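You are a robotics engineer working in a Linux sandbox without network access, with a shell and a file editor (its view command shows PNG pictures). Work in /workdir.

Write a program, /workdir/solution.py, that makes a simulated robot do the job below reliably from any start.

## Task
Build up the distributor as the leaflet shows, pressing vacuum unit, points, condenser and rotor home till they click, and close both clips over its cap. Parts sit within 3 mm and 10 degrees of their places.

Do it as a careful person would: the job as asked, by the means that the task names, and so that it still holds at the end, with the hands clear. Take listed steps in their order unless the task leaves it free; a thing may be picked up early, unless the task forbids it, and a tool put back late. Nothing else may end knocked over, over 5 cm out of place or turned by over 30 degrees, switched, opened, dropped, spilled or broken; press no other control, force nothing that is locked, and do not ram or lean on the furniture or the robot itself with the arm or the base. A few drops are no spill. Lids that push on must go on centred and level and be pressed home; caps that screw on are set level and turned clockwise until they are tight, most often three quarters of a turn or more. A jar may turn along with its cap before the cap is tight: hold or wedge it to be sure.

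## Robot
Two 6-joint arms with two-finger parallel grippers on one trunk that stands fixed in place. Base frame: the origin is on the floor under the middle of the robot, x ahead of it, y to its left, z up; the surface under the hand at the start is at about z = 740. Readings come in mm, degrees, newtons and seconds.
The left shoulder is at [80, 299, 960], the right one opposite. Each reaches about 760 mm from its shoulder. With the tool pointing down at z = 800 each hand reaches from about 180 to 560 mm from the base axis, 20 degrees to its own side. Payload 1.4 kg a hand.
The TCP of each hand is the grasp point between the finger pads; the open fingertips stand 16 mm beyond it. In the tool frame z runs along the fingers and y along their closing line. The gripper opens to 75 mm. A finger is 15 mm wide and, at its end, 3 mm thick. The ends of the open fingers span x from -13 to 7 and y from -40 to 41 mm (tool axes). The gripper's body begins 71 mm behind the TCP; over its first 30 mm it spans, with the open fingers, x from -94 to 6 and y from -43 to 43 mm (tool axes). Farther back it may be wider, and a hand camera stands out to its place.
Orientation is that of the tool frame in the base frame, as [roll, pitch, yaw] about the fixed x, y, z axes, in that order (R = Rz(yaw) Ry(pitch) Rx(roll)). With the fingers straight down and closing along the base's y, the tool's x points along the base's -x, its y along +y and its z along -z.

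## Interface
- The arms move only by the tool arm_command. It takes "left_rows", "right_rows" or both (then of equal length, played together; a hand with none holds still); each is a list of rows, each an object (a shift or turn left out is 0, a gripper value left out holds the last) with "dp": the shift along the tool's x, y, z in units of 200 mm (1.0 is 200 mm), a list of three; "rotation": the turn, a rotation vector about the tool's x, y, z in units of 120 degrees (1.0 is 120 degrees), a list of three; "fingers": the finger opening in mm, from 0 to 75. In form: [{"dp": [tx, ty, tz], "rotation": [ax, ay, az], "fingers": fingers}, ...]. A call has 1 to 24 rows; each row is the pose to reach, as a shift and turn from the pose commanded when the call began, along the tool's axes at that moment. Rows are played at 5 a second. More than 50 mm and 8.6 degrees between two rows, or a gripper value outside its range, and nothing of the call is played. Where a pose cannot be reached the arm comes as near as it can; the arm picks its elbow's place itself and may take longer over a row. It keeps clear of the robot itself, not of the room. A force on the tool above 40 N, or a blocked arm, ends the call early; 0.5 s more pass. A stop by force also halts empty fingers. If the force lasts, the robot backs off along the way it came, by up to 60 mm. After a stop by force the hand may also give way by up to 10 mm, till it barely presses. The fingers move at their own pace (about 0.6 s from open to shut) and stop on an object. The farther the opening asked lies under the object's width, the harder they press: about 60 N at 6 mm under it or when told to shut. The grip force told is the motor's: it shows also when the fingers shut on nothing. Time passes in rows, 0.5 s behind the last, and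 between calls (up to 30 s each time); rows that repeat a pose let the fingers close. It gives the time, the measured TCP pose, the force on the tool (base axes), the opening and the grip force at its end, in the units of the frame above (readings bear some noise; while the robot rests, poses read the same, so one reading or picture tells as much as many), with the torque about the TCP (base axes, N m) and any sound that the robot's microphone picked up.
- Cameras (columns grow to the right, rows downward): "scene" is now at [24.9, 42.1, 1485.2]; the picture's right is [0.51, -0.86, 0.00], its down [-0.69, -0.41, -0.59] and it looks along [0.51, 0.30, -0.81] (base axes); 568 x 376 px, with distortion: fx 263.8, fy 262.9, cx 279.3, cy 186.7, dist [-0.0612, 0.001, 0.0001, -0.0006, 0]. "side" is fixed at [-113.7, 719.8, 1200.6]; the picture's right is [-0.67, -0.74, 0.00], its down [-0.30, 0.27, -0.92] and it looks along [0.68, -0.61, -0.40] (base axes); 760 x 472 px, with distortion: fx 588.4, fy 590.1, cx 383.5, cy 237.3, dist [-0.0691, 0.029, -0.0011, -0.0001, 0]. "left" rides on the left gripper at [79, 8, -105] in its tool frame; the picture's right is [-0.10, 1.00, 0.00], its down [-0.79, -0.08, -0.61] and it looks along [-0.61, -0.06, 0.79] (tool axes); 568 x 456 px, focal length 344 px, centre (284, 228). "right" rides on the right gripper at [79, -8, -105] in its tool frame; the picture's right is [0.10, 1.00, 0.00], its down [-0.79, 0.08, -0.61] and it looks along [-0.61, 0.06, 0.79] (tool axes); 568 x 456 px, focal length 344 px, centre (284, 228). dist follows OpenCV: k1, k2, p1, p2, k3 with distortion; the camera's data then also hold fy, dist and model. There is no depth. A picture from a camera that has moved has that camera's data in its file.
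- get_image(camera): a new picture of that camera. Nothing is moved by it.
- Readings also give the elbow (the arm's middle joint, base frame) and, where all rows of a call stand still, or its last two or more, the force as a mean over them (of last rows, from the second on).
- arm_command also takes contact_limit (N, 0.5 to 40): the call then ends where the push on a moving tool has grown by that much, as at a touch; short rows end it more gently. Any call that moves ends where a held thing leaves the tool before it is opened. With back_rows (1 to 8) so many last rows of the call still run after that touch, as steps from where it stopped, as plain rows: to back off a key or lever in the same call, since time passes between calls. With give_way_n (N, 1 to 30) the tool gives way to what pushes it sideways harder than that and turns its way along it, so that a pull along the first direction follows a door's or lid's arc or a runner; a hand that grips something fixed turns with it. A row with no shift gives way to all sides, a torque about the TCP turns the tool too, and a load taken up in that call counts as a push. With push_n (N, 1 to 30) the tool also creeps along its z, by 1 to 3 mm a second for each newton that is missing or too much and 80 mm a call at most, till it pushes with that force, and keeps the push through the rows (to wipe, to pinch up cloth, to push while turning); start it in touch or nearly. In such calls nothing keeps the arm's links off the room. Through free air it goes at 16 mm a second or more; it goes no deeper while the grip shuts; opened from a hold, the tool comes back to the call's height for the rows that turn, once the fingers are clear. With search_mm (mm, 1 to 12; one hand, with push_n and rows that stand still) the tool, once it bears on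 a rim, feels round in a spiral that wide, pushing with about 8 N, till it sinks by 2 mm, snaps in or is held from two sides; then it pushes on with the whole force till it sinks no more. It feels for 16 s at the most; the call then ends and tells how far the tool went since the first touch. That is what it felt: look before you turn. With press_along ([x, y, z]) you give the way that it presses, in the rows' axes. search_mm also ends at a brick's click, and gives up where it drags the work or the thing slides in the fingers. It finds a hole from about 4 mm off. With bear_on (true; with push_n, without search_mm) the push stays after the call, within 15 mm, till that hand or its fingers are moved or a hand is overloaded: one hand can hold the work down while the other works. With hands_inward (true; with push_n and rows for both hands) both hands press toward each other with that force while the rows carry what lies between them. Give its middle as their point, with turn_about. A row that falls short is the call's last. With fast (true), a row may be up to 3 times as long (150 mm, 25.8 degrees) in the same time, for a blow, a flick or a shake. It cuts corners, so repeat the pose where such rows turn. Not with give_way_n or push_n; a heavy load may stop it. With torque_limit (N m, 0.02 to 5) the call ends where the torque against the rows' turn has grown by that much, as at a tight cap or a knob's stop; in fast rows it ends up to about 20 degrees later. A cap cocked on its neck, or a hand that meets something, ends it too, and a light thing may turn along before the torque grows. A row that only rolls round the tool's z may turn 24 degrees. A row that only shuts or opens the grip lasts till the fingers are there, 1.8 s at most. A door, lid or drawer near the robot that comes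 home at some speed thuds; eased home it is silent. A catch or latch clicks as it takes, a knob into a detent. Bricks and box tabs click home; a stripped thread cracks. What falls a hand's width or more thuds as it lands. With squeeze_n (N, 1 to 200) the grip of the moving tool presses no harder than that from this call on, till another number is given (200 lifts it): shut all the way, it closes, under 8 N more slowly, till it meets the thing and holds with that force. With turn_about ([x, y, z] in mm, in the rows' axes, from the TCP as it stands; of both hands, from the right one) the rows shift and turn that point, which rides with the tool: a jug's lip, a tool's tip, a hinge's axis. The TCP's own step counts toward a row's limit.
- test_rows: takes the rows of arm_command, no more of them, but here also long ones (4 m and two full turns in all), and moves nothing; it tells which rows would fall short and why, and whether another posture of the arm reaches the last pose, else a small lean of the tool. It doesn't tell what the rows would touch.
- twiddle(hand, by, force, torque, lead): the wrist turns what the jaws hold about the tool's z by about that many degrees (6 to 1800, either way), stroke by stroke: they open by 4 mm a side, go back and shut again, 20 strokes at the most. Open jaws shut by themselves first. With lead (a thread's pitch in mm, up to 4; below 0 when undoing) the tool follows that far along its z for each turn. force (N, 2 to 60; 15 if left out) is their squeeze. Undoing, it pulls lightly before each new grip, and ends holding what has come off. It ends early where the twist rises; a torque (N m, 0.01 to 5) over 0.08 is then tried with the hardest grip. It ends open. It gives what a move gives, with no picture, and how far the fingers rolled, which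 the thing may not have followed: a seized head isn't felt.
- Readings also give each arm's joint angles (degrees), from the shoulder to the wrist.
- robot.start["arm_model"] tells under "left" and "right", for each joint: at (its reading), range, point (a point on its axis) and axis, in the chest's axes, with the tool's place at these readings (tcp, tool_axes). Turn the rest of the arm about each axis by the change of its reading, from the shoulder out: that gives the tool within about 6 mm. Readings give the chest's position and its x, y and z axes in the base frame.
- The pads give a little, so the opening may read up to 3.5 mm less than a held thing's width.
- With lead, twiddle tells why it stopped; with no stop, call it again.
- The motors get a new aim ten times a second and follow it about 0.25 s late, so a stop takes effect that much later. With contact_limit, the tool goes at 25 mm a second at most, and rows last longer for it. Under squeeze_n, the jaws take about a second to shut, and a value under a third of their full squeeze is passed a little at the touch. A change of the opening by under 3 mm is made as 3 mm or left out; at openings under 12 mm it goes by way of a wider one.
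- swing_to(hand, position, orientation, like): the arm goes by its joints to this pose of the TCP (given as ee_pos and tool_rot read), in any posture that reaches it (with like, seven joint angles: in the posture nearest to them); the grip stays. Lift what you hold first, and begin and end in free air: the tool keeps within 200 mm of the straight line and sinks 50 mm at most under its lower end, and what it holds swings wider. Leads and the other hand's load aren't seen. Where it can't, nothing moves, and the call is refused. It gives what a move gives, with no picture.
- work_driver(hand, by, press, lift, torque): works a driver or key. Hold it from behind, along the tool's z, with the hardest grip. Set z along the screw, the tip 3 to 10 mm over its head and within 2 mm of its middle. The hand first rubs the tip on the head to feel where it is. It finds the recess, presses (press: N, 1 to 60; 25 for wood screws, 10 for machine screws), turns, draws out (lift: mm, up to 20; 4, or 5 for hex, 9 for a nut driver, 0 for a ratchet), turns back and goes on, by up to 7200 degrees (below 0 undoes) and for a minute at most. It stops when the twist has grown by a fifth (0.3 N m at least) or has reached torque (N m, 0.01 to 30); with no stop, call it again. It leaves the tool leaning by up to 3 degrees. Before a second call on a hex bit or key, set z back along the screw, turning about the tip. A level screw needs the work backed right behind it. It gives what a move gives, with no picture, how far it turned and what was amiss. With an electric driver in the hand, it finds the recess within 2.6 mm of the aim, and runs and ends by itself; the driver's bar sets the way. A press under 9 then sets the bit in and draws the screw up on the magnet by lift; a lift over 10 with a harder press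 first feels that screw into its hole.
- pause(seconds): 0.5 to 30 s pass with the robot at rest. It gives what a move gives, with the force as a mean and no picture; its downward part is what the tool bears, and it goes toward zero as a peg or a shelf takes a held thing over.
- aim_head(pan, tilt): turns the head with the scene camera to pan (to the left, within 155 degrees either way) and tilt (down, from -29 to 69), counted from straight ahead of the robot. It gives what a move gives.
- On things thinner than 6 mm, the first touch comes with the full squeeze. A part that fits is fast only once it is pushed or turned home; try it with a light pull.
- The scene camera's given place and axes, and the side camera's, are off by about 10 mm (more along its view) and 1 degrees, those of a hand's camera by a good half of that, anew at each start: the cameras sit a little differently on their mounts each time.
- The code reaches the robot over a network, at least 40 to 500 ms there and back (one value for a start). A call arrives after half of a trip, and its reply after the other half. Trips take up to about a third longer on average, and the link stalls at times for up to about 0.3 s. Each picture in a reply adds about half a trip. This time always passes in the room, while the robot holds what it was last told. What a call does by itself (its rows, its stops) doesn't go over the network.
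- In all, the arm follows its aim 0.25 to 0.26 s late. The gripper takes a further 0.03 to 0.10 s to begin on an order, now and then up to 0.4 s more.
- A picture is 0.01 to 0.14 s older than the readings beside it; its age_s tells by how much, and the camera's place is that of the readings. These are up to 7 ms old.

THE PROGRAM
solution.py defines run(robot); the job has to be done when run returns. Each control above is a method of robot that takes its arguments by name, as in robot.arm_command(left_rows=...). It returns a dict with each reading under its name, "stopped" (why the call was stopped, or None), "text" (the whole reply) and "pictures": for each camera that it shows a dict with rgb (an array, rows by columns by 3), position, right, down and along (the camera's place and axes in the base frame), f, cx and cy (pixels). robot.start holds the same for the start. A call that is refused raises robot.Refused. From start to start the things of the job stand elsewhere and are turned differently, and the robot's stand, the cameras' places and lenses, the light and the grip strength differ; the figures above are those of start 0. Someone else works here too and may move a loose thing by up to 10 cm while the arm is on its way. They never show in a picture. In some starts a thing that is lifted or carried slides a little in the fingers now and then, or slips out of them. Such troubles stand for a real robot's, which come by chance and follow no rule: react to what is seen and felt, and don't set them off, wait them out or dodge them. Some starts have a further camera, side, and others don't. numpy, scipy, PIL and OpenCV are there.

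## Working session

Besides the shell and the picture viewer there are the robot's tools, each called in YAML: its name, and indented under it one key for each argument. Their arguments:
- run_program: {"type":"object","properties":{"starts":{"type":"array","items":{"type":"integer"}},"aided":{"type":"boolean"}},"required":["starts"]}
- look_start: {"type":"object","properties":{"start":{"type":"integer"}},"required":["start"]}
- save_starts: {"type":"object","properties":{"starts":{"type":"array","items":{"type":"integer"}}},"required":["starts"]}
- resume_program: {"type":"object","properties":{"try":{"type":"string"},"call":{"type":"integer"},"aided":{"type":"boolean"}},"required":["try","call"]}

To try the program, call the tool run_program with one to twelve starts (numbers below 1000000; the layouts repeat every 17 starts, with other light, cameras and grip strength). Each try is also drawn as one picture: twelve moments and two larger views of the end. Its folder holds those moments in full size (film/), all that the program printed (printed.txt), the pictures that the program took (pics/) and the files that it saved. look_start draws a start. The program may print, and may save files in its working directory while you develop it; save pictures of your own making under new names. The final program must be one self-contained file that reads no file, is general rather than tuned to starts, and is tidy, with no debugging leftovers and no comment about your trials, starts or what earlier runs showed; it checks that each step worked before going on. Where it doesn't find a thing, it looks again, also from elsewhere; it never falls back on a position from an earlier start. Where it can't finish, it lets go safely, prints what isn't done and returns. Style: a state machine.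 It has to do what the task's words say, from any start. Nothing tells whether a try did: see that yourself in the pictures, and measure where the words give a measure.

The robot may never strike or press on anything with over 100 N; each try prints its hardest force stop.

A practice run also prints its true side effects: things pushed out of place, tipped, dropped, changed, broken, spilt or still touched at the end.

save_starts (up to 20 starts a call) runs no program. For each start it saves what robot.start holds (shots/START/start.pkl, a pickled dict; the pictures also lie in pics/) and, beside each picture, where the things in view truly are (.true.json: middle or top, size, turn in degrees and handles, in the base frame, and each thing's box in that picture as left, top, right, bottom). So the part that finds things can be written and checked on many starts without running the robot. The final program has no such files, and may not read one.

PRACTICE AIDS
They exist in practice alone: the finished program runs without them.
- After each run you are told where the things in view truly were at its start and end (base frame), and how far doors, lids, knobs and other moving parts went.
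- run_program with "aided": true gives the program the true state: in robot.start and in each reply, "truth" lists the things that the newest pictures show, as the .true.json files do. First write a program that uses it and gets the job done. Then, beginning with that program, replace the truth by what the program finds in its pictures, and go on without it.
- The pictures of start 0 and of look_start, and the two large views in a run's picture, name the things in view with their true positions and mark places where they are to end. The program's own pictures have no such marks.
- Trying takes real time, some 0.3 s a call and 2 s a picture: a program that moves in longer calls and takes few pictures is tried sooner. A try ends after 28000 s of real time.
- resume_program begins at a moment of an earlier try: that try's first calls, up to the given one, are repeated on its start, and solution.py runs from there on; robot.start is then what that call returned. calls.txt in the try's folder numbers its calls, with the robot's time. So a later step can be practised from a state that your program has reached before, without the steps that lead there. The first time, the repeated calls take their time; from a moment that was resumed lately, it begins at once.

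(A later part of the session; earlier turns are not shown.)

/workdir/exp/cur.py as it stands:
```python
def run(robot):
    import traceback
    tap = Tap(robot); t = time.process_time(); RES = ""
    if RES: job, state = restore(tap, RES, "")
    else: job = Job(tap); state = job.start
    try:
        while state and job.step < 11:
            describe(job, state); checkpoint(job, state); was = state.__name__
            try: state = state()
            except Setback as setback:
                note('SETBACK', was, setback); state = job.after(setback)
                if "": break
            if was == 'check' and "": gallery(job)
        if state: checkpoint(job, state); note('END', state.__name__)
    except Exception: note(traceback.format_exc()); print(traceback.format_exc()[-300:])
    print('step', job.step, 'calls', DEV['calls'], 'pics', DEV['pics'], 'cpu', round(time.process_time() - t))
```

run_program:
  starts: [124,125,126,127,128,129,130,131,132,133,134,100]
  aided: true

```text
start 124: the program ran to its end; ended at 1398 s after 569 calls; force stops 0; side effects: none; picture: runs/055_start124/film.png
truly, at the start (base frame, mm): breaker plate middle [452.0, 23.0, 749.0], turned 99.0 degrees; distributor shaft middle [502.0, 331.0, 762.0], turned 47.0 degrees; advance weight middle [311.0, 51.0, 744.0], turned -68.0 degrees; advance weight middle [465.0, -100.0, 744.0], turned -167.0 degrees; distributor cap middle [611.0, -120.0, 790.0], turned 76.0 degrees; vacuum unit middle [349.0, 314.0, 763.0], turned -86.0 degrees; breaker points middle [419.0, 244.0, 747.0], turned 126.0 degrees; condenser middle [407.0, 453.0, 748.0], turned 147.0 degrees; rotor middle [619.0, 120.0, 749.0], turned -78.0 degrees; left spring clip middle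 [513.0, 256.0, 812.0], turned to 75.0 degrees (shut 0.0, open 75.0); right spring clip middle [513.0, 94.0, 812.0], turned to 75.0 degrees (shut 0.0, open 75.0)
truly, at the end (base frame, mm): breaker plate middle [509.0, 175.0, 823.0], turned -89.0 degrees; distributor shaft middle [513.0, 175.0, 821.0], turned -90.0 degrees; advance weight middle [502.0, 188.0, 850.0], turned 90.0 degrees; advance weight middle [524.0, 161.0, 850.0], turned -90.0 degrees; distributor cap middle [512.0, 175.0, 868.0], turned 90.0 degrees; vacuum unit middle [451.0, 175.0, 794.0], turned -90.0 degrees; breaker points middle [512.0, 201.0, 826.0], turned -90.0 degrees; condenser middle [513.0, 149.0, 826.0], turned -89.0 degrees; rotor middle [513.0, 166.0, 867.0], turned -89.0 degrees; brass thrust washer middle [398.0, -435.0, 744.0], turned -90.0 degrees; zinc anode middle [398.0, -510.0, 747.0], turned -90.0 degrees; new propeller middle [523.0, -500.0, 757.0], turned -90.0 degrees; left spring clip middle [513.0, 231.0, 832.0], turned to 0.0 degrees (shut 0.0, open 75.0)
truly, parts that move: left spring clip turns from 0 (shut) to 75 (open) degrees: 75 at the start, -0 to 75 on the way, 0 at the end; right spring clip turns from 0 (shut) to 75 (open) degrees: 75 at the start, -0 to 75 on the way, -0 at the end
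Setback: the fingers did not close on the rotor as they should
Setback: the fingers did not close on the rotor as they should
The distributor is built up and both clips are closed.
step 10 calls 569 pics 115 cpu 158

start 125: the program ran to its end; ended at 1294 s after 513 calls; force stops 0; side effects: none; picture: runs/055_start125/film.png
truly, at the start (base frame, mm): breaker plate middle [350.0, 252.0, 749.0], turned 50.0 degrees; distributor shaft middle [393.0, 88.0, 762.0], turned -140.0 degrees; advance weight middle [401.0, -22.0, 744.0], turned 149.0 degrees; advance weight middle [384.0, 57.0, 744.0], turned -107.0 degrees; distributor cap middle [525.0, 42.0, 790.0], turned -122.0 degrees; vacuum unit middle [495.0, 347.0, 763.0], turned -116.0 degrees; breaker points middle [436.0, 281.0, 747.0], turned 13.0 degrees; condenser middle [408.0, 345.0, 748.0], turned -136.0 degrees; rotor middle [597.0, 280.0, 749.0], turned -49.0 degrees; brass thrust washer middle [398.0, -385.0, 744.0], turned -90.0 degrees; zinc anode middle [398.0, -460.0, 747.0], turned -90.0 degrees; left spring clip middle [513.0, 307.0, 812.0], turned to 75.0 degrees (shut 0.0, open 75.0); right spring clip middle [513.0, 144.0, 812.0], turned to 75.0 degrees (shut 0.0, open 75.0); new propeller middle [523.0, -450.0, 757.0], turned -90.0 degrees
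truly, at the end (base frame, mm): breaker plate middle [509.0, 225.0, 823.0], turned -88.0 degrees; distributor shaft middle [513.0, 226.0, 821.0], turned -90.0 degrees; advance weight middle [524.0, 211.0, 850.0], turned -93.0 degrees; advance weight middle [502.0, 239.0, 851.0], turned 90.0 degrees; distributor cap middle [513.0, 225.0, 868.0], turned -90.0 degrees; vacuum unit middle [451.0, 225.0, 794.0], turned -90.0 degrees; breaker points middle [512.0, 251.0, 826.0], turned -88.0 degrees; condenser middle [514.0, 199.0, 826.0], turned 92.0 degrees; rotor middle [513.0, 216.0, 867.0], turned -90.0 degrees; zinc anode middle [398.0, -460.0, 747.0], turned -90.0 degrees; brass thrust washer middle [398.0, -385.0, 744.0], turned -90.0 degrees; left spring clip middle [513.0, 282.0, 832.0], turned to 0.0 degrees (shut 0.0, open 75.0); new propeller middle [523.0, -450.0, 757.0], turned -90.0 degrees; right spring clip middle [513.0, 169.0, 832.0], turned to 0.0 degrees (shut 0.0, open 75.0)
truly, parts that move: left spring clip turns from 0 (shut) to 75 (open) degrees: 75 at the start, -0 to 75 on the way, 0 at the end; right spring clip turns from 0 (shut) to 75 (open) degrees: 75 at the start, -0 to 75 on the way, 0 at the end; green gift box inner wall turns from 90 (shut) to 0 (open) degrees: -0 at the start, -0 to -0 on the way, -0 at the end
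Setback: the fingers do not get round the shaft
Setback: the fingers do not get round the shaft
The distributor is built up and both clips are closed.
step 10 calls 513 pics 117 cpu 118

start 126: the program ran to its end; ended at 1227 s after 558 calls; force stops 0; side effects: none; picture: runs/055_start126/film.png
truly, at the start (base frame, mm): breaker plate middle [379.0, 177.0, 749.0], turned 141.0 degrees; distributor shaft middle [494.0, 19.0, 762.0], turned -162.0 degrees; advance weight middle [317.0, 79.0, 744.0], turned -57.0 degrees; advance weight middle [411.0, -110.0, 744.0], turned 47.0 degrees; distributor cap middle [662.0, -164.0, 790.0], turned -38.0 degrees; vacuum unit middle [399.0, 305.0, 763.0], turned -65.0 degrees; breaker points middle [509.0, 493.0, 747.0], turned -167.0 degrees; condenser middle [595.0, 304.0, 748.0], turned -122.0 degrees; rotor middle [610.0, 96.0, 749.0], turned 40.0 degrees; brass thrust washer middle [398.0, -435.0, 744.0], turned -90.0 degrees; zinc anode middle [398.0, -510.0, 747.0], turned -90.0 degrees; left spring clip middle [513.0, 257.0, 812.0], turned to 75.0 degrees (shut 0.0, open 75.0); right spring clip middle [513.0, 94.0, 812.0], turned to 75.0 degrees (shut 0.0, open 75.0); new propeller middle [523.0, -500.0, 757.0], turned -90.0 degrees
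truly, at the end (base frame, mm): breaker plate middle [509.0, 175.0, 823.0], turned -89.0 degrees; distributor shaft middle [513.0, 175.0, 821.0], turned 94.0 degrees; advance weight middle [500.0, 189.0, 851.0], turned 89.0 degrees; advance weight middle [525.0, 162.0, 850.0], turned -90.0 degrees; distributor cap middle [512.0, 176.0, 868.0], turned -90.0 degrees; vacuum unit middle [451.0, 175.0, 794.0], turned -90.0 degrees; breaker points middle [513.0, 201.0, 826.0], turned -89.0 degrees; condenser middle [514.0, 149.0, 826.0], turned 91.0 degrees; rotor middle [513.0, 166.0, 867.0], turned -88.0 degrees; brass thrust washer middle [398.0, -435.0, 744.0], turned -90.0 degrees; zinc anode middle [398.0, -510.0, 747.0], turned -90.0 degrees; left spring clip middle [513.0, 232.0, 832.0], turned to 0.0 degrees (shut 0.0, open 75.0); new propeller middle [523.0, -500.0, 757.0], turned -90.0 degrees
truly, parts that move: left spring clip turns from 0 (shut) to 75 (open) degrees: 75 at the start, -0 to 75 on the way, 0 at the end; right spring clip turns from 0 (shut) to 75 (open) degrees: 75 at the start, -0 to 75 on the way, 0 at the end; green gift box inner wall turns from 90 (shut) to 0 (open) degrees: -0 at the start, -0 to -0 on the way, -0 at the end
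Setback: the left arm was stopped: stopped in row 18 (left hand): the held thing left the tool; the commanded pose is now the measured one
The distributor is built up and both clips are closed.
step 10 calls 558 pics 116 cpu 116

start 127: the program ran to its end; ended at 1047 s after 475 calls; force stops 0; side effects: none; picture: runs/055_start127/film.png
truly, at the start (base frame, mm): breaker plate middle [483.0, 243.0, 749.0], turned -45.0 degrees; distributor shaft middle [368.0, -78.0, 763.0], turned -125.0 degrees; advance weight middle [525.0, 6.0, 744.0], turned 177.0 degrees; advance weight middle [238.0, -88.0, 744.0], turned -144.0 degrees; distributor cap middle [337.0, -260.0, 790.0], turned -148.0 degrees; vacuum unit middle [283.0, 139.0, 763.0], turned -67.0 degrees; breaker points middle [327.0, 246.0, 747.0], turned -44.0 degrees; condenser middle [426.0, 469.0, 748.0], turned -103.0 degrees; rotor middle [526.0, -152.0, 749.0], turned 150.0 degrees; left spring clip middle [413.0, 156.0, 812.0], turned to 75.0 degrees (shut 0.0, open 75.0); right spring clip middle [413.0, -6.0, 812.0], turned to 75.0 degrees (shut 0.0, open 75.0); distributor leaflet middle [677.0, 75.0, 873.0], turned -90.0 degrees
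truly, at the end (base frame, mm): breaker plate middle [409.0, 75.0, 823.0], turned -89.0 degrees; distributor shaft middle [413.0, 75.0, 821.0], turned 93.0 degrees; advance weight middle [425.0, 61.0, 850.0], turned -91.0 degrees; advance weight middle [402.0, 87.0, 851.0], turned 94.0 degrees; distributor cap middle [413.0, 76.0, 868.0], turned -90.0 degrees; vacuum unit middle [351.0, 75.0, 794.0], turned -90.0 degrees; breaker points middle [413.0, 101.0, 826.0], turned -89.0 degrees; condenser middle [413.0, 49.0, 826.0], turned 91.0 degrees; rotor middle [413.0, 66.0, 867.0], turned -90.0 degrees; brass thrust washer middle [298.0, -535.0, 744.0], turned -90.0 degrees; zinc anode middle [298.0, -610.0, 747.0], turned -90.0 degrees; jerky middle [308.0, 630.0, 750.0], turned 0.0 degrees; new propeller middle [423.0, -600.0, 757.0], turned -90.0 degrees; left spring clip middle [413.0, 131.0, 832.0], turned to -0.0 degrees (shut 0.0, open 75.0); smoked cheese middle [463.0, 630.0, 751.0], turned 0.0 degrees; green gift box inner wall middle [373.0, 744.0, 741.0], turned to -0.0 degrees (shut 90.0, open 0.0)
truly, parts that move: left spring clip turns from 0 (shut) to 75 (open) degrees: 75 at the start, -0 to 75 on the way, -0 at the end; right spring clip turns from 0 (shut) to 75 (open) degrees: 75 at the start, -0 to 75 on the way, 0 at the end; green gift box inner wall turns from 90 (shut) to 0 (open) degrees: -0 at the start, -0 to -0 on the way, -0 at the end; green gift box wall top turns from 90 (shut) to 0 (open) degrees: -0 at the start, -0 to -0 on the way, -0 at the end
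The distributor is built up and both clips are closed.
step 10 calls 475 pics 101 cpu 94

start 128: the program ran to its end; ended at 1418 s after 575 calls; force stops 0; side effects: none; picture: runs/055_start128/film.png
truly, at the start (base frame, mm): breaker plate middle [618.0, 75.0, 749.0], turned -171.0 degrees; distributor shaft middle [496.0, 262.0, 787.0], turned 164.0 degrees; advance weight middle [290.0, 121.0, 744.0], turned -88.0 degrees; advance weight middle [338.0, -113.0, 744.0], turned -5.0 degrees; distributor cap middle [377.0, 27.0, 790.0], turned -80.0 degrees; vacuum unit middle [326.0, 190.0, 763.0], turned -101.0 degrees; breaker points middle [644.0, 190.0, 747.0], turned 119.0 degrees; condenser middle [412.0, 210.0, 748.0], turned 140.0 degrees; rotor middle [511.0, -217.0, 749.0], turned -53.0 degrees; left spring clip middle [513.0, 206.0, 812.0], turned to 75.0 degrees (shut 0.0, open 75.0); right spring clip middle [513.0, 44.0, 812.0], turned to 75.0 degrees (shut 0.0, open 75.0)
truly, at the end (base frame, mm): breaker plate middle [509.0, 125.0, 823.0], turned -90.0 degrees; distributor shaft middle [513.0, 125.0, 821.0], turned -90.0 degrees; advance weight middle [502.0, 139.0, 851.0], turned 90.0 degrees; advance weight middle [524.0, 111.0, 850.0], turned -95.0 degrees; distributor cap middle [513.0, 125.0, 868.0], turned -90.0 degrees; vacuum unit middle [451.0, 125.0, 794.0], turned -90.0 degrees; breaker points middle [513.0, 151.0, 826.0], turned -91.0 degrees; condenser middle [513.0, 99.0, 826.0], turned 89.0 degrees; rotor middle [513.0, 116.0, 867.0], turned -91.0 degrees; brass thrust washer middle [398.0, -485.0, 744.0], turned -90.0 degrees; zinc anode middle [398.0, -560.0, 747.0], turned -90.0 degrees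; jerky middle [408.0, 680.0, 750.0], turned 0.0 degrees; new propeller middle [523.0, -550.0, 757.0], turned -90.0 degrees; left spring clip middle [513.0, 181.0, 832.0], turned to 0.0 degrees (shut 0.0, open 75.0)
truly, parts that move: left spring clip turns from 0 (shut) to 75 (open) degrees: 75 at the start, -0 to 75 on the way, 0 at the end; right spring clip turns from 0 (shut) to 75 (open) degrees: 75 at the start, -0 to 75 on the way, 0 at the end; green gift box inner wall turns from 90 (shut) to 0 (open) degrees: -0 at the start, -0 to -0 on the way, -0 at the end
Setback: the points is no longer where it was
The distributor is built up and both clips are closed.
step 10 calls 575 pics 119 cpu 125

start 129: the program ran to its end; ended at 1136 s after 509 calls; force stops 0; side effects: none; picture: runs/055_start129/film.png
truly, at the start (base frame, mm): breaker plate middle [559.0, 441.0, 749.0], turned 165.0 degrees; distributor shaft middle [457.0, -134.0, 762.0], turned 163.0 degrees; advance weight middle [518.0, 189.0, 744.0], turned 113.0 degrees; advance weight middle [414.0, 84.0, 744.0], turned 101.0 degrees; distributor cap middle [602.0, -258.0, 790.0], turned 15.0 degrees; vacuum unit middle [341.0, 195.0, 763.0], turned -92.0 degrees; breaker points middle [574.0, 324.0, 747.0], turned -82.0 degrees; condenser middle [526.0, 255.0, 748.0], turned 32.0 degrees; rotor middle [341.0, 129.0, 749.0], turned 150.0 degrees; right spring clip middle [513.0, -6.0, 812.0], turned to 75.0 degrees (shut 0.0, open 75.0); left spring clip middle [513.0, 156.0, 812.0], turned to 75.0 degrees (shut 0.0, open 75.0)
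truly, at the end (base frame, mm): breaker plate middle [509.0, 75.0, 823.0], turned -89.0 degrees; distributor shaft middle [513.0, 75.0, 821.0], turned 91.0 degrees; advance weight middle [524.0, 61.0, 850.0], turned -92.0 degrees; advance weight middle [501.0, 88.0, 851.0], turned 89.0 degrees; distributor cap middle [513.0, 75.0, 868.0], turned 90.0 degrees; vacuum unit middle [451.0, 75.0, 794.0], turned -90.0 degrees; breaker points middle [513.0, 101.0, 826.0], turned -90.0 degrees; condenser middle [514.0, 49.0, 826.0], turned -90.0 degrees; rotor middle [513.0, 66.0, 867.0], turned -89.0 degrees; brass thrust washer middle [398.0, -535.0, 744.0], turned -90.0 degrees; zinc anode middle [398.0, -610.0, 747.0], turned -90.0 degrees; jerky middle [408.0, 630.0, 750.0], turned 0.0 degrees; new propeller middle [523.0, -600.0, 757.0], turned -90.0 degrees; left spring clip middle [513.0, 131.0, 832.0], turned to 0.0 degrees (shut 0.0, open 75.0)
truly, parts that move: right spring clip turns from 0 (shut) to 75 (open) degrees: 75 at the start, -0 to 75 on the way, 0 at the end; left spring clip turns from 0 (shut) to 75 (open) degrees: 75 at the start, -0 to 75 on the way, 0 at the end; green gift box inner wall turns from 90 (shut) to 0 (open) degrees: -0 at the start, -0 to -0 on the way, -0 at the end; green gift box wall top turns from 90 (shut) to 0 (open) degrees: -0 at the start, -0 to -0 on the way, -0 at the end; green gift box right front ear turns from 90 (shut) to 0 (open) degrees: -0 at the start, -0 to -0 on the way, -0 at the end; green gift box front wall turns from 90 (shut) to 0 (open) degrees: -0 at the start, -0 to -0 on the way, -0 at the end
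The distributor is built up and both clips are closed.
step 10 calls 509 pics 107 cpu 116

start 130: the program ran to its end; ended at 1146 s after 491 calls; force stops 0; side effects: none; picture: runs/055_start130/film.png
truly, at the start (base frame, mm): breaker plate middle [397.0, 152.0, 749.0], turned 83.0 degrees; distributor shaft middle [570.0, 137.0, 780.0], turned -180.0 degrees; advance weight middle [484.0, 26.0, 744.0], turned -133.0 degrees; advance weight middle [341.0, -31.0, 744.0], turned -91.0 degrees; distributor cap middle [538.0, -102.0, 790.0], turned -77.0 degrees; vacuum unit middle [401.0, 251.0, 763.0], turned -114.0 degrees; breaker points middle [515.0, 494.0, 747.0], turned -66.0 degrees; condenser middle [440.0, 357.0, 748.0], turned -89.0 degrees; rotor middle [363.0, 52.0, 749.0], turned -9.0 degrees; left spring clip middle [513.0, 306.0, 812.0], turned to 75.0 degrees (shut 0.0, open 75.0); right spring clip middle [513.0, 144.0, 812.0], turned to 75.0 degrees (shut 0.0, open 75.0)
truly, at the end (base frame, mm): breaker plate middle [509.0, 225.0, 823.0], turned -89.0 degrees; distributor shaft middle [513.0, 225.0, 821.0], turned 96.0 degrees; advance weight middle [526.0, 212.0, 850.0], turned -89.0 degrees; advance weight middle [500.0, 238.0, 851.0], turned 92.0 degrees; distributor cap middle [513.0, 226.0, 868.0], turned -90.0 degrees; vacuum unit middle [451.0, 225.0, 794.0], turned -90.0 degrees; breaker points middle [513.0, 251.0, 826.0], turned -90.0 degrees; condenser middle [514.0, 199.0, 826.0], turned -90.0 degrees; rotor middle [513.0, 216.0, 867.0], turned -88.0 degrees; zinc anode middle [398.0, -460.0, 747.0], turned -90.0 degrees; brass thrust washer middle [398.0, -385.0, 744.0], turned -90.0 degrees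; left spring clip middle [513.0, 281.0, 832.0], turned to 0.0 degrees (shut 0.0, open 75.0); new propeller middle [523.0, -450.0, 757.0], turned -90.0 degrees; right spring clip middle [513.0, 169.0, 832.0], turned to 0.0 degrees (shut 0.0, open 75.0)
truly, parts that move: left spring clip turns from 0 (shut) to 75 (open) degrees: 75 at the start, -0 to 75 on the way, 0 at the end; right spring clip turns from 0 (shut) to 75 (open) degrees: 75 at the start, -0 to 75 on the way, 0 at the end; green gift box inner wall turns from 90 (shut) to 0 (open) degrees: -0 at the start, -0 to -0 on the way, -0 at the end
Setback: the fingers do not get round the weight
The distributor is built up and both clips are closed.
step 10 calls 491 pics 101 cpu 120

start 131: the program ran to its end; ended at 1167 s after 521 calls; force stops 0; side effects: none; picture: runs/055_start131/film.png
truly, at the start (base frame, mm): breaker plate middle [269.0, 271.0, 749.0], turned -72.0 degrees; distributor shaft middle [279.0, 2.0, 762.0], turned 102.0 degrees; advance weight middle [287.0, -241.0, 744.0], turned 92.0 degrees; advance weight middle [305.0, -155.0, 744.0], turned 91.0 degrees; distributor cap middle [474.0, -292.0, 790.0], turned 168.0 degrees; vacuum unit middle [304.0, 149.0, 763.0], turned -118.0 degrees; breaker points middle [545.0, -34.0, 747.0], turned -167.0 degrees; condenser middle [554.0, 244.0, 748.0], turned 167.0 degrees; rotor middle [499.0, -50.0, 749.0], turned 125.0 degrees; right spring clip middle [413.0, -106.0, 812.0], turned to 75.0 degrees (shut 0.0, open 75.0); left spring clip middle [413.0, 56.0, 812.0], turned to 75.0 degrees (shut 0.0, open 75.0)
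truly, at the end (base frame, mm): breaker plate middle [409.0, -25.0, 823.0], turned -89.0 degrees; distributor shaft middle [413.0, -25.0, 821.0], turned -91.0 degrees; advance weight middle [424.0, -38.0, 850.0], turned -90.0 degrees; advance weight middle [402.0, -11.0, 851.0], turned 89.0 degrees; distributor cap middle [413.0, -25.0, 868.0], turned 90.0 degrees; vacuum unit middle [351.0, -25.0, 794.0], turned -90.0 degrees; breaker points middle [413.0, 1.0, 826.0], turned -89.0 degrees; condenser middle [414.0, -51.0, 826.0], turned 91.0 degrees; rotor middle [413.0, -34.0, 867.0], turned -90.0 degrees; jerky middle [308.0, 530.0, 750.0], turned 0.0 degrees; brass thrust washer middle [298.0, -635.0, 744.0], turned -90.0 degrees; smoked cheese middle [463.0, 530.0, 751.0], turned 0.0 degrees; green gift box inner wall middle [373.0, 644.0, 741.0], turned to -0.0 degrees (shut 90.0, open 0.0); green gift box left front ear middle [260.0, 704.0, 741.0], turned to -0.0 degrees (shut 90.0, open 0.0); green gift box wall top middle [373.0, 673.0, 741.0], turned to -0.0 degrees (shut 90.0, open 0.0); zinc anode middle [298.0, -710.0, 747.0], turned -90.0 degrees
truly, parts that move: right spring clip turns from 0 (shut) to 75 (open) degrees: 75 at the start, 0 to 75 on the way, 0 at the end; left spring clip turns from 0 (shut) to 75 (open) degrees: 75 at the start, -0 to 75 on the way, 0 at the end; green gift box inner wall turns from 90 (shut) to 0 (open) degrees: -0 at the start, -0 to -0 on the way, -0 at the end; green gift box left front ear turns from 90 (shut) to 0 (open) degrees: -0 at the start, -0 to -0 on the way, -0 at the end; green gift box wall top turns from 90 (shut) to 0 (open) degrees: -0 at the start, -0 to -0 on the way, -0 at the end; green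 gift box front wall turns from 90 (shut) to 0 (open) degrees: -0 at the start, -0 to -0 on the way, -0 at the end; green gift box right front ear turns from 90 (shut) to 0 (open) degrees: -0 at the start, -0 to -0 on the way, -0 at the end
Setback: the left arm was stopped: stopped in row 9 (left hand): the held thing left the tool; the commanded pose is now the measured one
The distributor is built up and both clips are closed.
step 10 calls 521 pics 109 cpu 122

start 132: the program ran to its end; ended at 1331 s after 551 calls; force stops 0; side effects: none; picture: runs/055_start132/film.png
truly, at the start (base frame, mm): breaker plate middle [545.0, 322.0, 749.0], turned 30.0 degrees; distributor shaft middle [407.0, -120.0, 762.0], turned 155.0 degrees; advance weight middle [519.0, -211.0, 744.0], turned -27.0 degrees; advance weight middle [544.0, 154.0, 744.0], turned -102.0 degrees; distributor cap middle [326.0, 33.0, 790.0], turned -175.0 degrees; vacuum unit middle [334.0, 169.0, 763.0], turned -80.0 degrees; breaker points middle [531.0, -4.0, 747.0], turned 124.0 degrees; condenser middle [378.0, 389.0, 748.0], turned 130.0 degrees; rotor middle [446.0, -291.0, 749.0], turned 40.0 degrees; left spring clip middle [463.0, 157.0, 812.0], turned to 75.0 degrees (shut 0.0, open 75.0); right spring clip middle [463.0, -6.0, 812.0], turned to 75.0 degrees (shut 0.0, open 75.0); distributor leaflet middle [727.0, 75.0, 873.0], turned -90.0 degrees
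truly, at the end (base frame, mm): breaker plate middle [459.0, 75.0, 823.0], turned -89.0 degrees; distributor shaft middle [463.0, 76.0, 821.0], turned -90.0 degrees; advance weight middle [452.0, 89.0, 851.0], turned 89.0 degrees; advance weight middle [474.0, 62.0, 850.0], turned -90.0 degrees; distributor cap middle [463.0, 75.0, 868.0], turned 90.0 degrees; vacuum unit middle [401.0, 75.0, 794.0], turned -90.0 degrees; breaker points middle [463.0, 101.0, 826.0], turned -89.0 degrees; condenser middle [464.0, 49.0, 826.0], turned 91.0 degrees; rotor middle [463.0, 66.0, 867.0], turned -90.0 degrees; brass thrust washer middle [348.0, -535.0, 744.0], turned -90.0 degrees; zinc anode middle [348.0, -610.0, 747.0], turned -90.0 degrees; jerky middle [358.0, 630.0, 750.0], turned 0.0 degrees; new propeller middle [473.0, -600.0, 757.0], turned -90.0 degrees; left spring clip middle [463.0, 132.0, 832.0], turned to -0.0 degrees (shut 0.0, open 75.0); smoked cheese middle [513.0, 630.0, 751.0], turned 0.0 degrees
truly, parts that move: left spring clip turns from 0 (shut) to 75 (open) degrees: 75 at the start, -0 to 75 on the way, -0 at the end; right spring clip turns from 0 (shut) to 75 (open) degrees: 75 at the start, -0 to 75 on the way, 0 at the end; green gift box inner wall turns from 90 (shut) to 0 (open) degrees: -0 at the start, -0 to -0 on the way, -0 at the end; green gift box wall top turns from 90 (shut) to 0 (open) degrees: -0 at the start, -0 to -0 on the way, -0 at the end
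Setback: the weight is not between the fingers
The distributor is built up and both clips are closed.
step 10 calls 551 pics 112 cpu 118

start 133: the program ran to its end; ended at 1386 s after 583 calls; force stops 0; side effects: none; picture: runs/055_start133/film.png
truly, at the start (base frame, mm): breaker plate middle [658.0, -102.0, 749.0], turned 12.0 degrees; distributor shaft middle [287.0, -315.0, 762.0], turned 87.0 degrees; advance weight middle [238.0, -456.0, 744.0], turned 16.0 degrees; advance weight middle [336.0, -708.0, 744.0], turned 58.0 degrees; distributor cap middle [356.0, -520.0, 790.0], turned 125.0 degrees; vacuum unit middle [438.0, -144.0, 763.0], turned -126.0 degrees; breaker points middle [416.0, -64.0, 747.0], turned 172.0 degrees; condenser middle [542.0, -173.0, 748.0], turned -67.0 degrees; rotor middle [565.0, -247.0, 749.0], turned -54.0 degrees; right spring clip middle [429.0, -367.0, 812.0], turned to 75.0 degrees (shut 0.0, open 75.0); left spring clip middle [544.0, -252.0, 812.0], turned to 75.0 degrees (shut 0.0, open 75.0); distributor leaflet middle [672.0, -483.0, 873.0], turned -137.0 degrees
truly, at the end (base frame, mm): breaker plate middle [484.0, -307.0, 823.0], turned -135.0 degrees; distributor shaft middle [486.0, -310.0, 821.0], turned -133.0 degrees; advance weight middle [485.0, -329.0, 850.0], turned -137.0 degrees; advance weight middle [487.0, -292.0, 851.0], turned 44.0 degrees; distributor cap middle [487.0, -310.0, 868.0], turned 45.0 degrees; vacuum unit middle [443.0, -266.0, 794.0], turned -135.0 degrees; breaker points middle [505.0, -291.0, 826.0], turned -136.0 degrees; condenser middle [468.0, -328.0, 826.0], turned 45.0 degrees; rotor middle [480.0, -317.0, 867.0], turned -134.0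 degrees; right spring clip middle [447.0, -350.0, 832.0], turned to 0.0 degrees (shut 0.0, open 75.0); left spring clip middle [526.0, -270.0, 832.0], turned to -0.0 degrees (shut 0.0, open 75.0); brass thrust washer middle [-26.0, -660.0, 744.0], turned -135.0 degrees
truly, parts that move: right spring clip turns from 0 (shut) to 75 (open) degrees: 75 at the start, 0 to 75 on the way, 0 at the end; left spring clip turns from 0 (shut) to 75 (open) degrees: 75 at the start, -0 to 75 on the way, -0 at the end; green gift box inner wall turns from 90 (shut) to 0 (open) degrees: -0 at the start, -0 to -0 on the way, -0 at the end; green gift box wall top turns from 90 (shut) to 0 (open) degrees: -0 at the start, -0 to -0 on the way, -0 at the end
Setback: the condenser does not click
Setback: the shaft is no longer where it was
Setback: the right arm was stopped: stopped in row 7 (right hand): the held thing left the tool; the commanded pose is now the measured one
The distributor is built up and both clips are closed.
step 10 calls 583 pics 125 cpu 129

start 134: the program ran to its end; ended at 1261 s after 548 calls; force stops 0; side effects: none; picture: runs/055_start134/film.png
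truly, at the start (base frame, mm): breaker plate middle [413.0, 510.0, 749.0], turned 29.0 degrees; distributor shaft middle [399.0, 50.0, 762.0], turned 161.0 degrees; advance weight middle [491.0, -8.0, 744.0], turned 160.0 degrees; advance weight middle [329.0, -85.0, 744.0], turned 110.0 degrees; distributor cap middle [558.0, -204.0, 790.0], turned 17.0 degrees; vacuum unit middle [380.0, 178.0, 763.0], turned -104.0 degrees; breaker points middle [571.0, 234.0, 747.0], turned -50.0 degrees; condenser middle [452.0, 367.0, 748.0], turned -106.0 degrees; rotor middle [571.0, -101.0, 749.0], turned 42.0 degrees; brass thrust washer middle [398.0, -485.0, 744.0], turned -90.0 degrees; zinc anode middle [398.0, -560.0, 747.0], turned -90.0 degrees; new propeller middle [523.0, -550.0, 757.0], turned -90.0 degrees; jerky middle [408.0, 680.0, 750.0], turned 0.0 degrees; left spring clip middle [513.0, 206.0, 812.0], turned to 75.0 degrees (shut 0.0, open 75.0)
truly, at the end (base frame, mm): breaker plate middle [509.0, 125.0, 823.0], turned -89.0 degrees; distributor shaft middle [513.0, 125.0, 821.0], turned 92.0 degrees; advance weight middle [501.0, 139.0, 851.0], turned 91.0 degrees; advance weight middle [525.0, 111.0, 850.0], turned -92.0 degrees; distributor cap middle [513.0, 125.0, 868.0], turned -91.0 degrees; vacuum unit middle [451.0, 125.0, 794.0], turned -90.0 degrees; breaker points middle [513.0, 151.0, 826.0], turned -90.0 degrees; condenser middle [514.0, 99.0, 826.0], turned 91.0 degrees; rotor middle [513.0, 116.0, 867.0], turned -89.0 degrees; brass thrust washer middle [398.0, -485.0, 744.0], turned -90.0 degrees; zinc anode middle [398.0, -560.0, 747.0], turned -90.0 degrees; jerky middle [408.0, 680.0, 750.0], turned 0.0 degrees; new propeller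 middle [523.0, -550.0, 757.0], turned -90.0 degrees; left spring clip middle [513.0, 181.0, 832.0], turned to -0.0 degrees (shut 0.0, open 75.0)
truly, parts that move: left spring clip turns from 0 (shut) to 75 (open) degrees: 75 at the start, -0 to 75 on the way, -0 at the end; right spring clip turns from 0 (shut) to 75 (open) degrees: 75 at the start, 0 to 75 on the way, 0 at the end; green gift box inner wall turns from 90 (shut) to 0 (open) degrees: -0 at the start, -0 to -0 on the way, -0 at the end; green gift box wall top turns from 90 (shut) to 0 (open) degrees: -0 at the start, -0 to -0 on the way, -0 at the end
Setback: the left arm was stopped: stopped in row 6 (left hand): the held thing left the tool; the commanded pose is now the measured one
The distributor is built up and both clips are closed.
step 10 calls 548 pics 111 cpu 112

start 100: the program ran to its end; ended at 1542 s after 703 calls; force stops 0; side effects: none; picture: runs/055_start100/film.png
truly, at the start (base frame, mm): breaker plate middle [413.0, 510.0, 749.0], turned 29.0 degrees; distributor shaft middle [399.0, 50.0, 762.0], turned 161.0 degrees; advance weight middle [491.0, -8.0, 744.0], turned 160.0 degrees; advance weight middle [329.0, -85.0, 744.0], turned 110.0 degrees; distributor cap middle [558.0, -204.0, 790.0], turned 17.0 degrees; vacuum unit middle [380.0, 178.0, 763.0], turned -104.0 degrees; breaker points middle [571.0, 235.0, 747.0], turned -50.0 degrees; condenser middle [452.0, 367.0, 748.0], turned -106.0 degrees; rotor middle [571.0, -101.0, 749.0], turned 42.0 degrees; brass thrust washer middle [398.0, -485.0, 744.0], turned -90.0 degrees; zinc anode middle [398.0, -560.0, 747.0], turned -90.0 degrees; jerky middle [408.0, 680.0, 750.0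], turned 0.0 degrees; new propeller middle [523.0, -550.0, 757.0], turned -90.0 degrees; left spring clip middle [513.0, 207.0, 812.0], turned to 75.0 degrees (shut 0.0, open 75.0)
truly, at the end (base frame, mm): breaker plate middle [509.0, 125.0, 823.0], turned -89.0 degrees; distributor shaft middle [513.0, 126.0, 821.0], turned 89.0 degrees; advance weight middle [524.0, 112.0, 850.0], turned -90.0 degrees; advance weight middle [502.0, 139.0, 851.0], turned 88.0 degrees; distributor cap middle [512.0, 125.0, 868.0], turned 90.0 degrees; vacuum unit middle [451.0, 125.0, 794.0], turned -90.0 degrees; breaker points middle [513.0, 151.0, 826.0], turned -90.0 degrees; condenser middle [514.0, 99.0, 826.0], turned -89.0 degrees; rotor middle [513.0, 117.0, 867.0], turned -90.0 degrees; brass thrust washer middle [398.0, -485.0, 744.0], turned -90.0 degrees; zinc anode middle [398.0, -560.0, 747.0], turned -90.0 degrees; jerky middle [408.0, 680.0, 750.0], turned 0.0 degrees; new propeller middle [523.0, -550.0, 757.0], turned -90.0 degrees; left spring clip middle [513.0, 182.0, 832.0], turned to 0.0 degrees (shut 0.0, open 75.0)
truly, parts that move: left spring clip turns from 0 (shut) to 75 (open) degrees: 75 at the start, -0 to 75 on the way, 0 at the end; right spring clip turns from 0 (shut) to 75 (open) degrees: 75 at the start, -0 to 75 on the way, 0 at the end; green gift box inner wall turns from 90 (shut) to 0 (open) degrees: -0 at the start, -0 to -0 on the way, -0 at the end; green gift box wall top turns from 90 (shut) to 0 (open) degrees: -0 at the start, -0 to -0 on the way, -0 at the end
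Setback: the left arm was stopped: stopped in row 5 (left hand): the held thing left the tool; the commanded pose is now the measured one
Setback: the left arm was stopped: stopped in row 7 (left hand): the held thing left the tool; the commanded pose is now the measured one
Setback: the condenser does not click
Setback: the weight is not between the fingers
Setback: the weight is no longer where it was
Setback: the weight is no longer where it was
The distributor is built up and both clips are closed.
step 10 calls 703 pics 136 cpu 139
```

```bash
cd /workdir && ls && wc -l src/*.py && cat build.sh && cat mk.sh
```

```text
__pycache__
ba.py
ba0.pkl
ba1.pkl
build.sh
ck.py
crops.py
dev.py
ed.py
exp
fing.pkl
fm.py
g1.py
g2.py
house.pkl
house2.pkl
kfit.py
kin0.py
lag.py
lg.sh
maps.py
mc.py
mdl.py
mk.sh
mont.py
p1.py
parts0.pkl
parts1.pkl
pics
plot.py
runs
sfm.py
shade.py
shots
sim.py
solution.py
src
src_bak1
src_bak2
src_bak3
src_bak4
src_bak5
src_bak6
src_bak7
src_bak8
st.sh
start0
t1.py
t10.py
t11.py
t12.py
t13.py
t14.py
t15.py
t16.py
t17.py
t18.py
t19.py
t2.py
t20.py
t21.py
t22.py
t23.py
t24.py
t25.py
t26.py
t27.py
t28.py
t29.py
t3.py
t30.py
t31.py
t4.py
t40.py
t41.py
t42.py
t43.py
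t44.py
t45.py
t46.py
t47.py
t48.py
t49.py
t5.py
t50.py
t51.py
t52.py
t53.py
t54.py
t55.py
t56.py
t57.py
t58.py
t59.py
t6.py
t60.py
t61.py
t62.py
t63.py
t64.py
t65.py
t66.py
t67.py
t7.py
t8.py
t9.py
tab.py
v
viz.py
   199 src/a_geom.py
   164 src/b_models.py
   331 src/c_fit.py
   281 src/d_arm.py
   385 src/e_world.py
   458 src/f_plan.py
   186 src/g_crew.py
   578 src/h_job.py
    86 src/kin0.py
   147 src/z_dev.py
  2815 total
#!/bin/bash
# usage: build.sh [extra files]
cd /workdir; python3 - "$@" <<'P'
import sys,glob
fs=sorted(glob.glob('src/[a-h]_*.py'))+sys.argv[1:]
open('solution.py','w').write('\n\n'.join(open(f).read().strip('\n')+'\n' for f in fs))
P
python3 -m py_compile solution.py
#!/bin/bash
# usage: mk.sh UNTIL_STEP [RUN CALL]
cd /workdir; cat > exp/cur.py <<Q
def run(robot):
    import traceback
    tap = Tap(robot); t = time.process_time(); RES = "$2"
    if RES: job, state = restore(tap, RES, "$3")
    else: job = Job(tap); state = job.start
    try:
        while state and job.step < $1:
            describe(job, state); checkpoint(job, state); was = state.__name__
            try: state = state()
            except Setback as setback:
                note('SETBACK', was, setback); state = job.after(setback)
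                if "$STOP": break
            if was == 'check' and "$GALLERY": gallery(job)
        if state: checkpoint(job, state); note('END', state.__name__)
    except Exception: note(traceback.format_exc()); print(traceback.format_exc()[-300:])
    print('step', job.step, 'calls', DEV['calls'], 'pics', DEV['pics'], 'cpu', round(time.process_time() - t))
Q
./build.sh src/z_dev.py $EXTRA exp/cur.py
```

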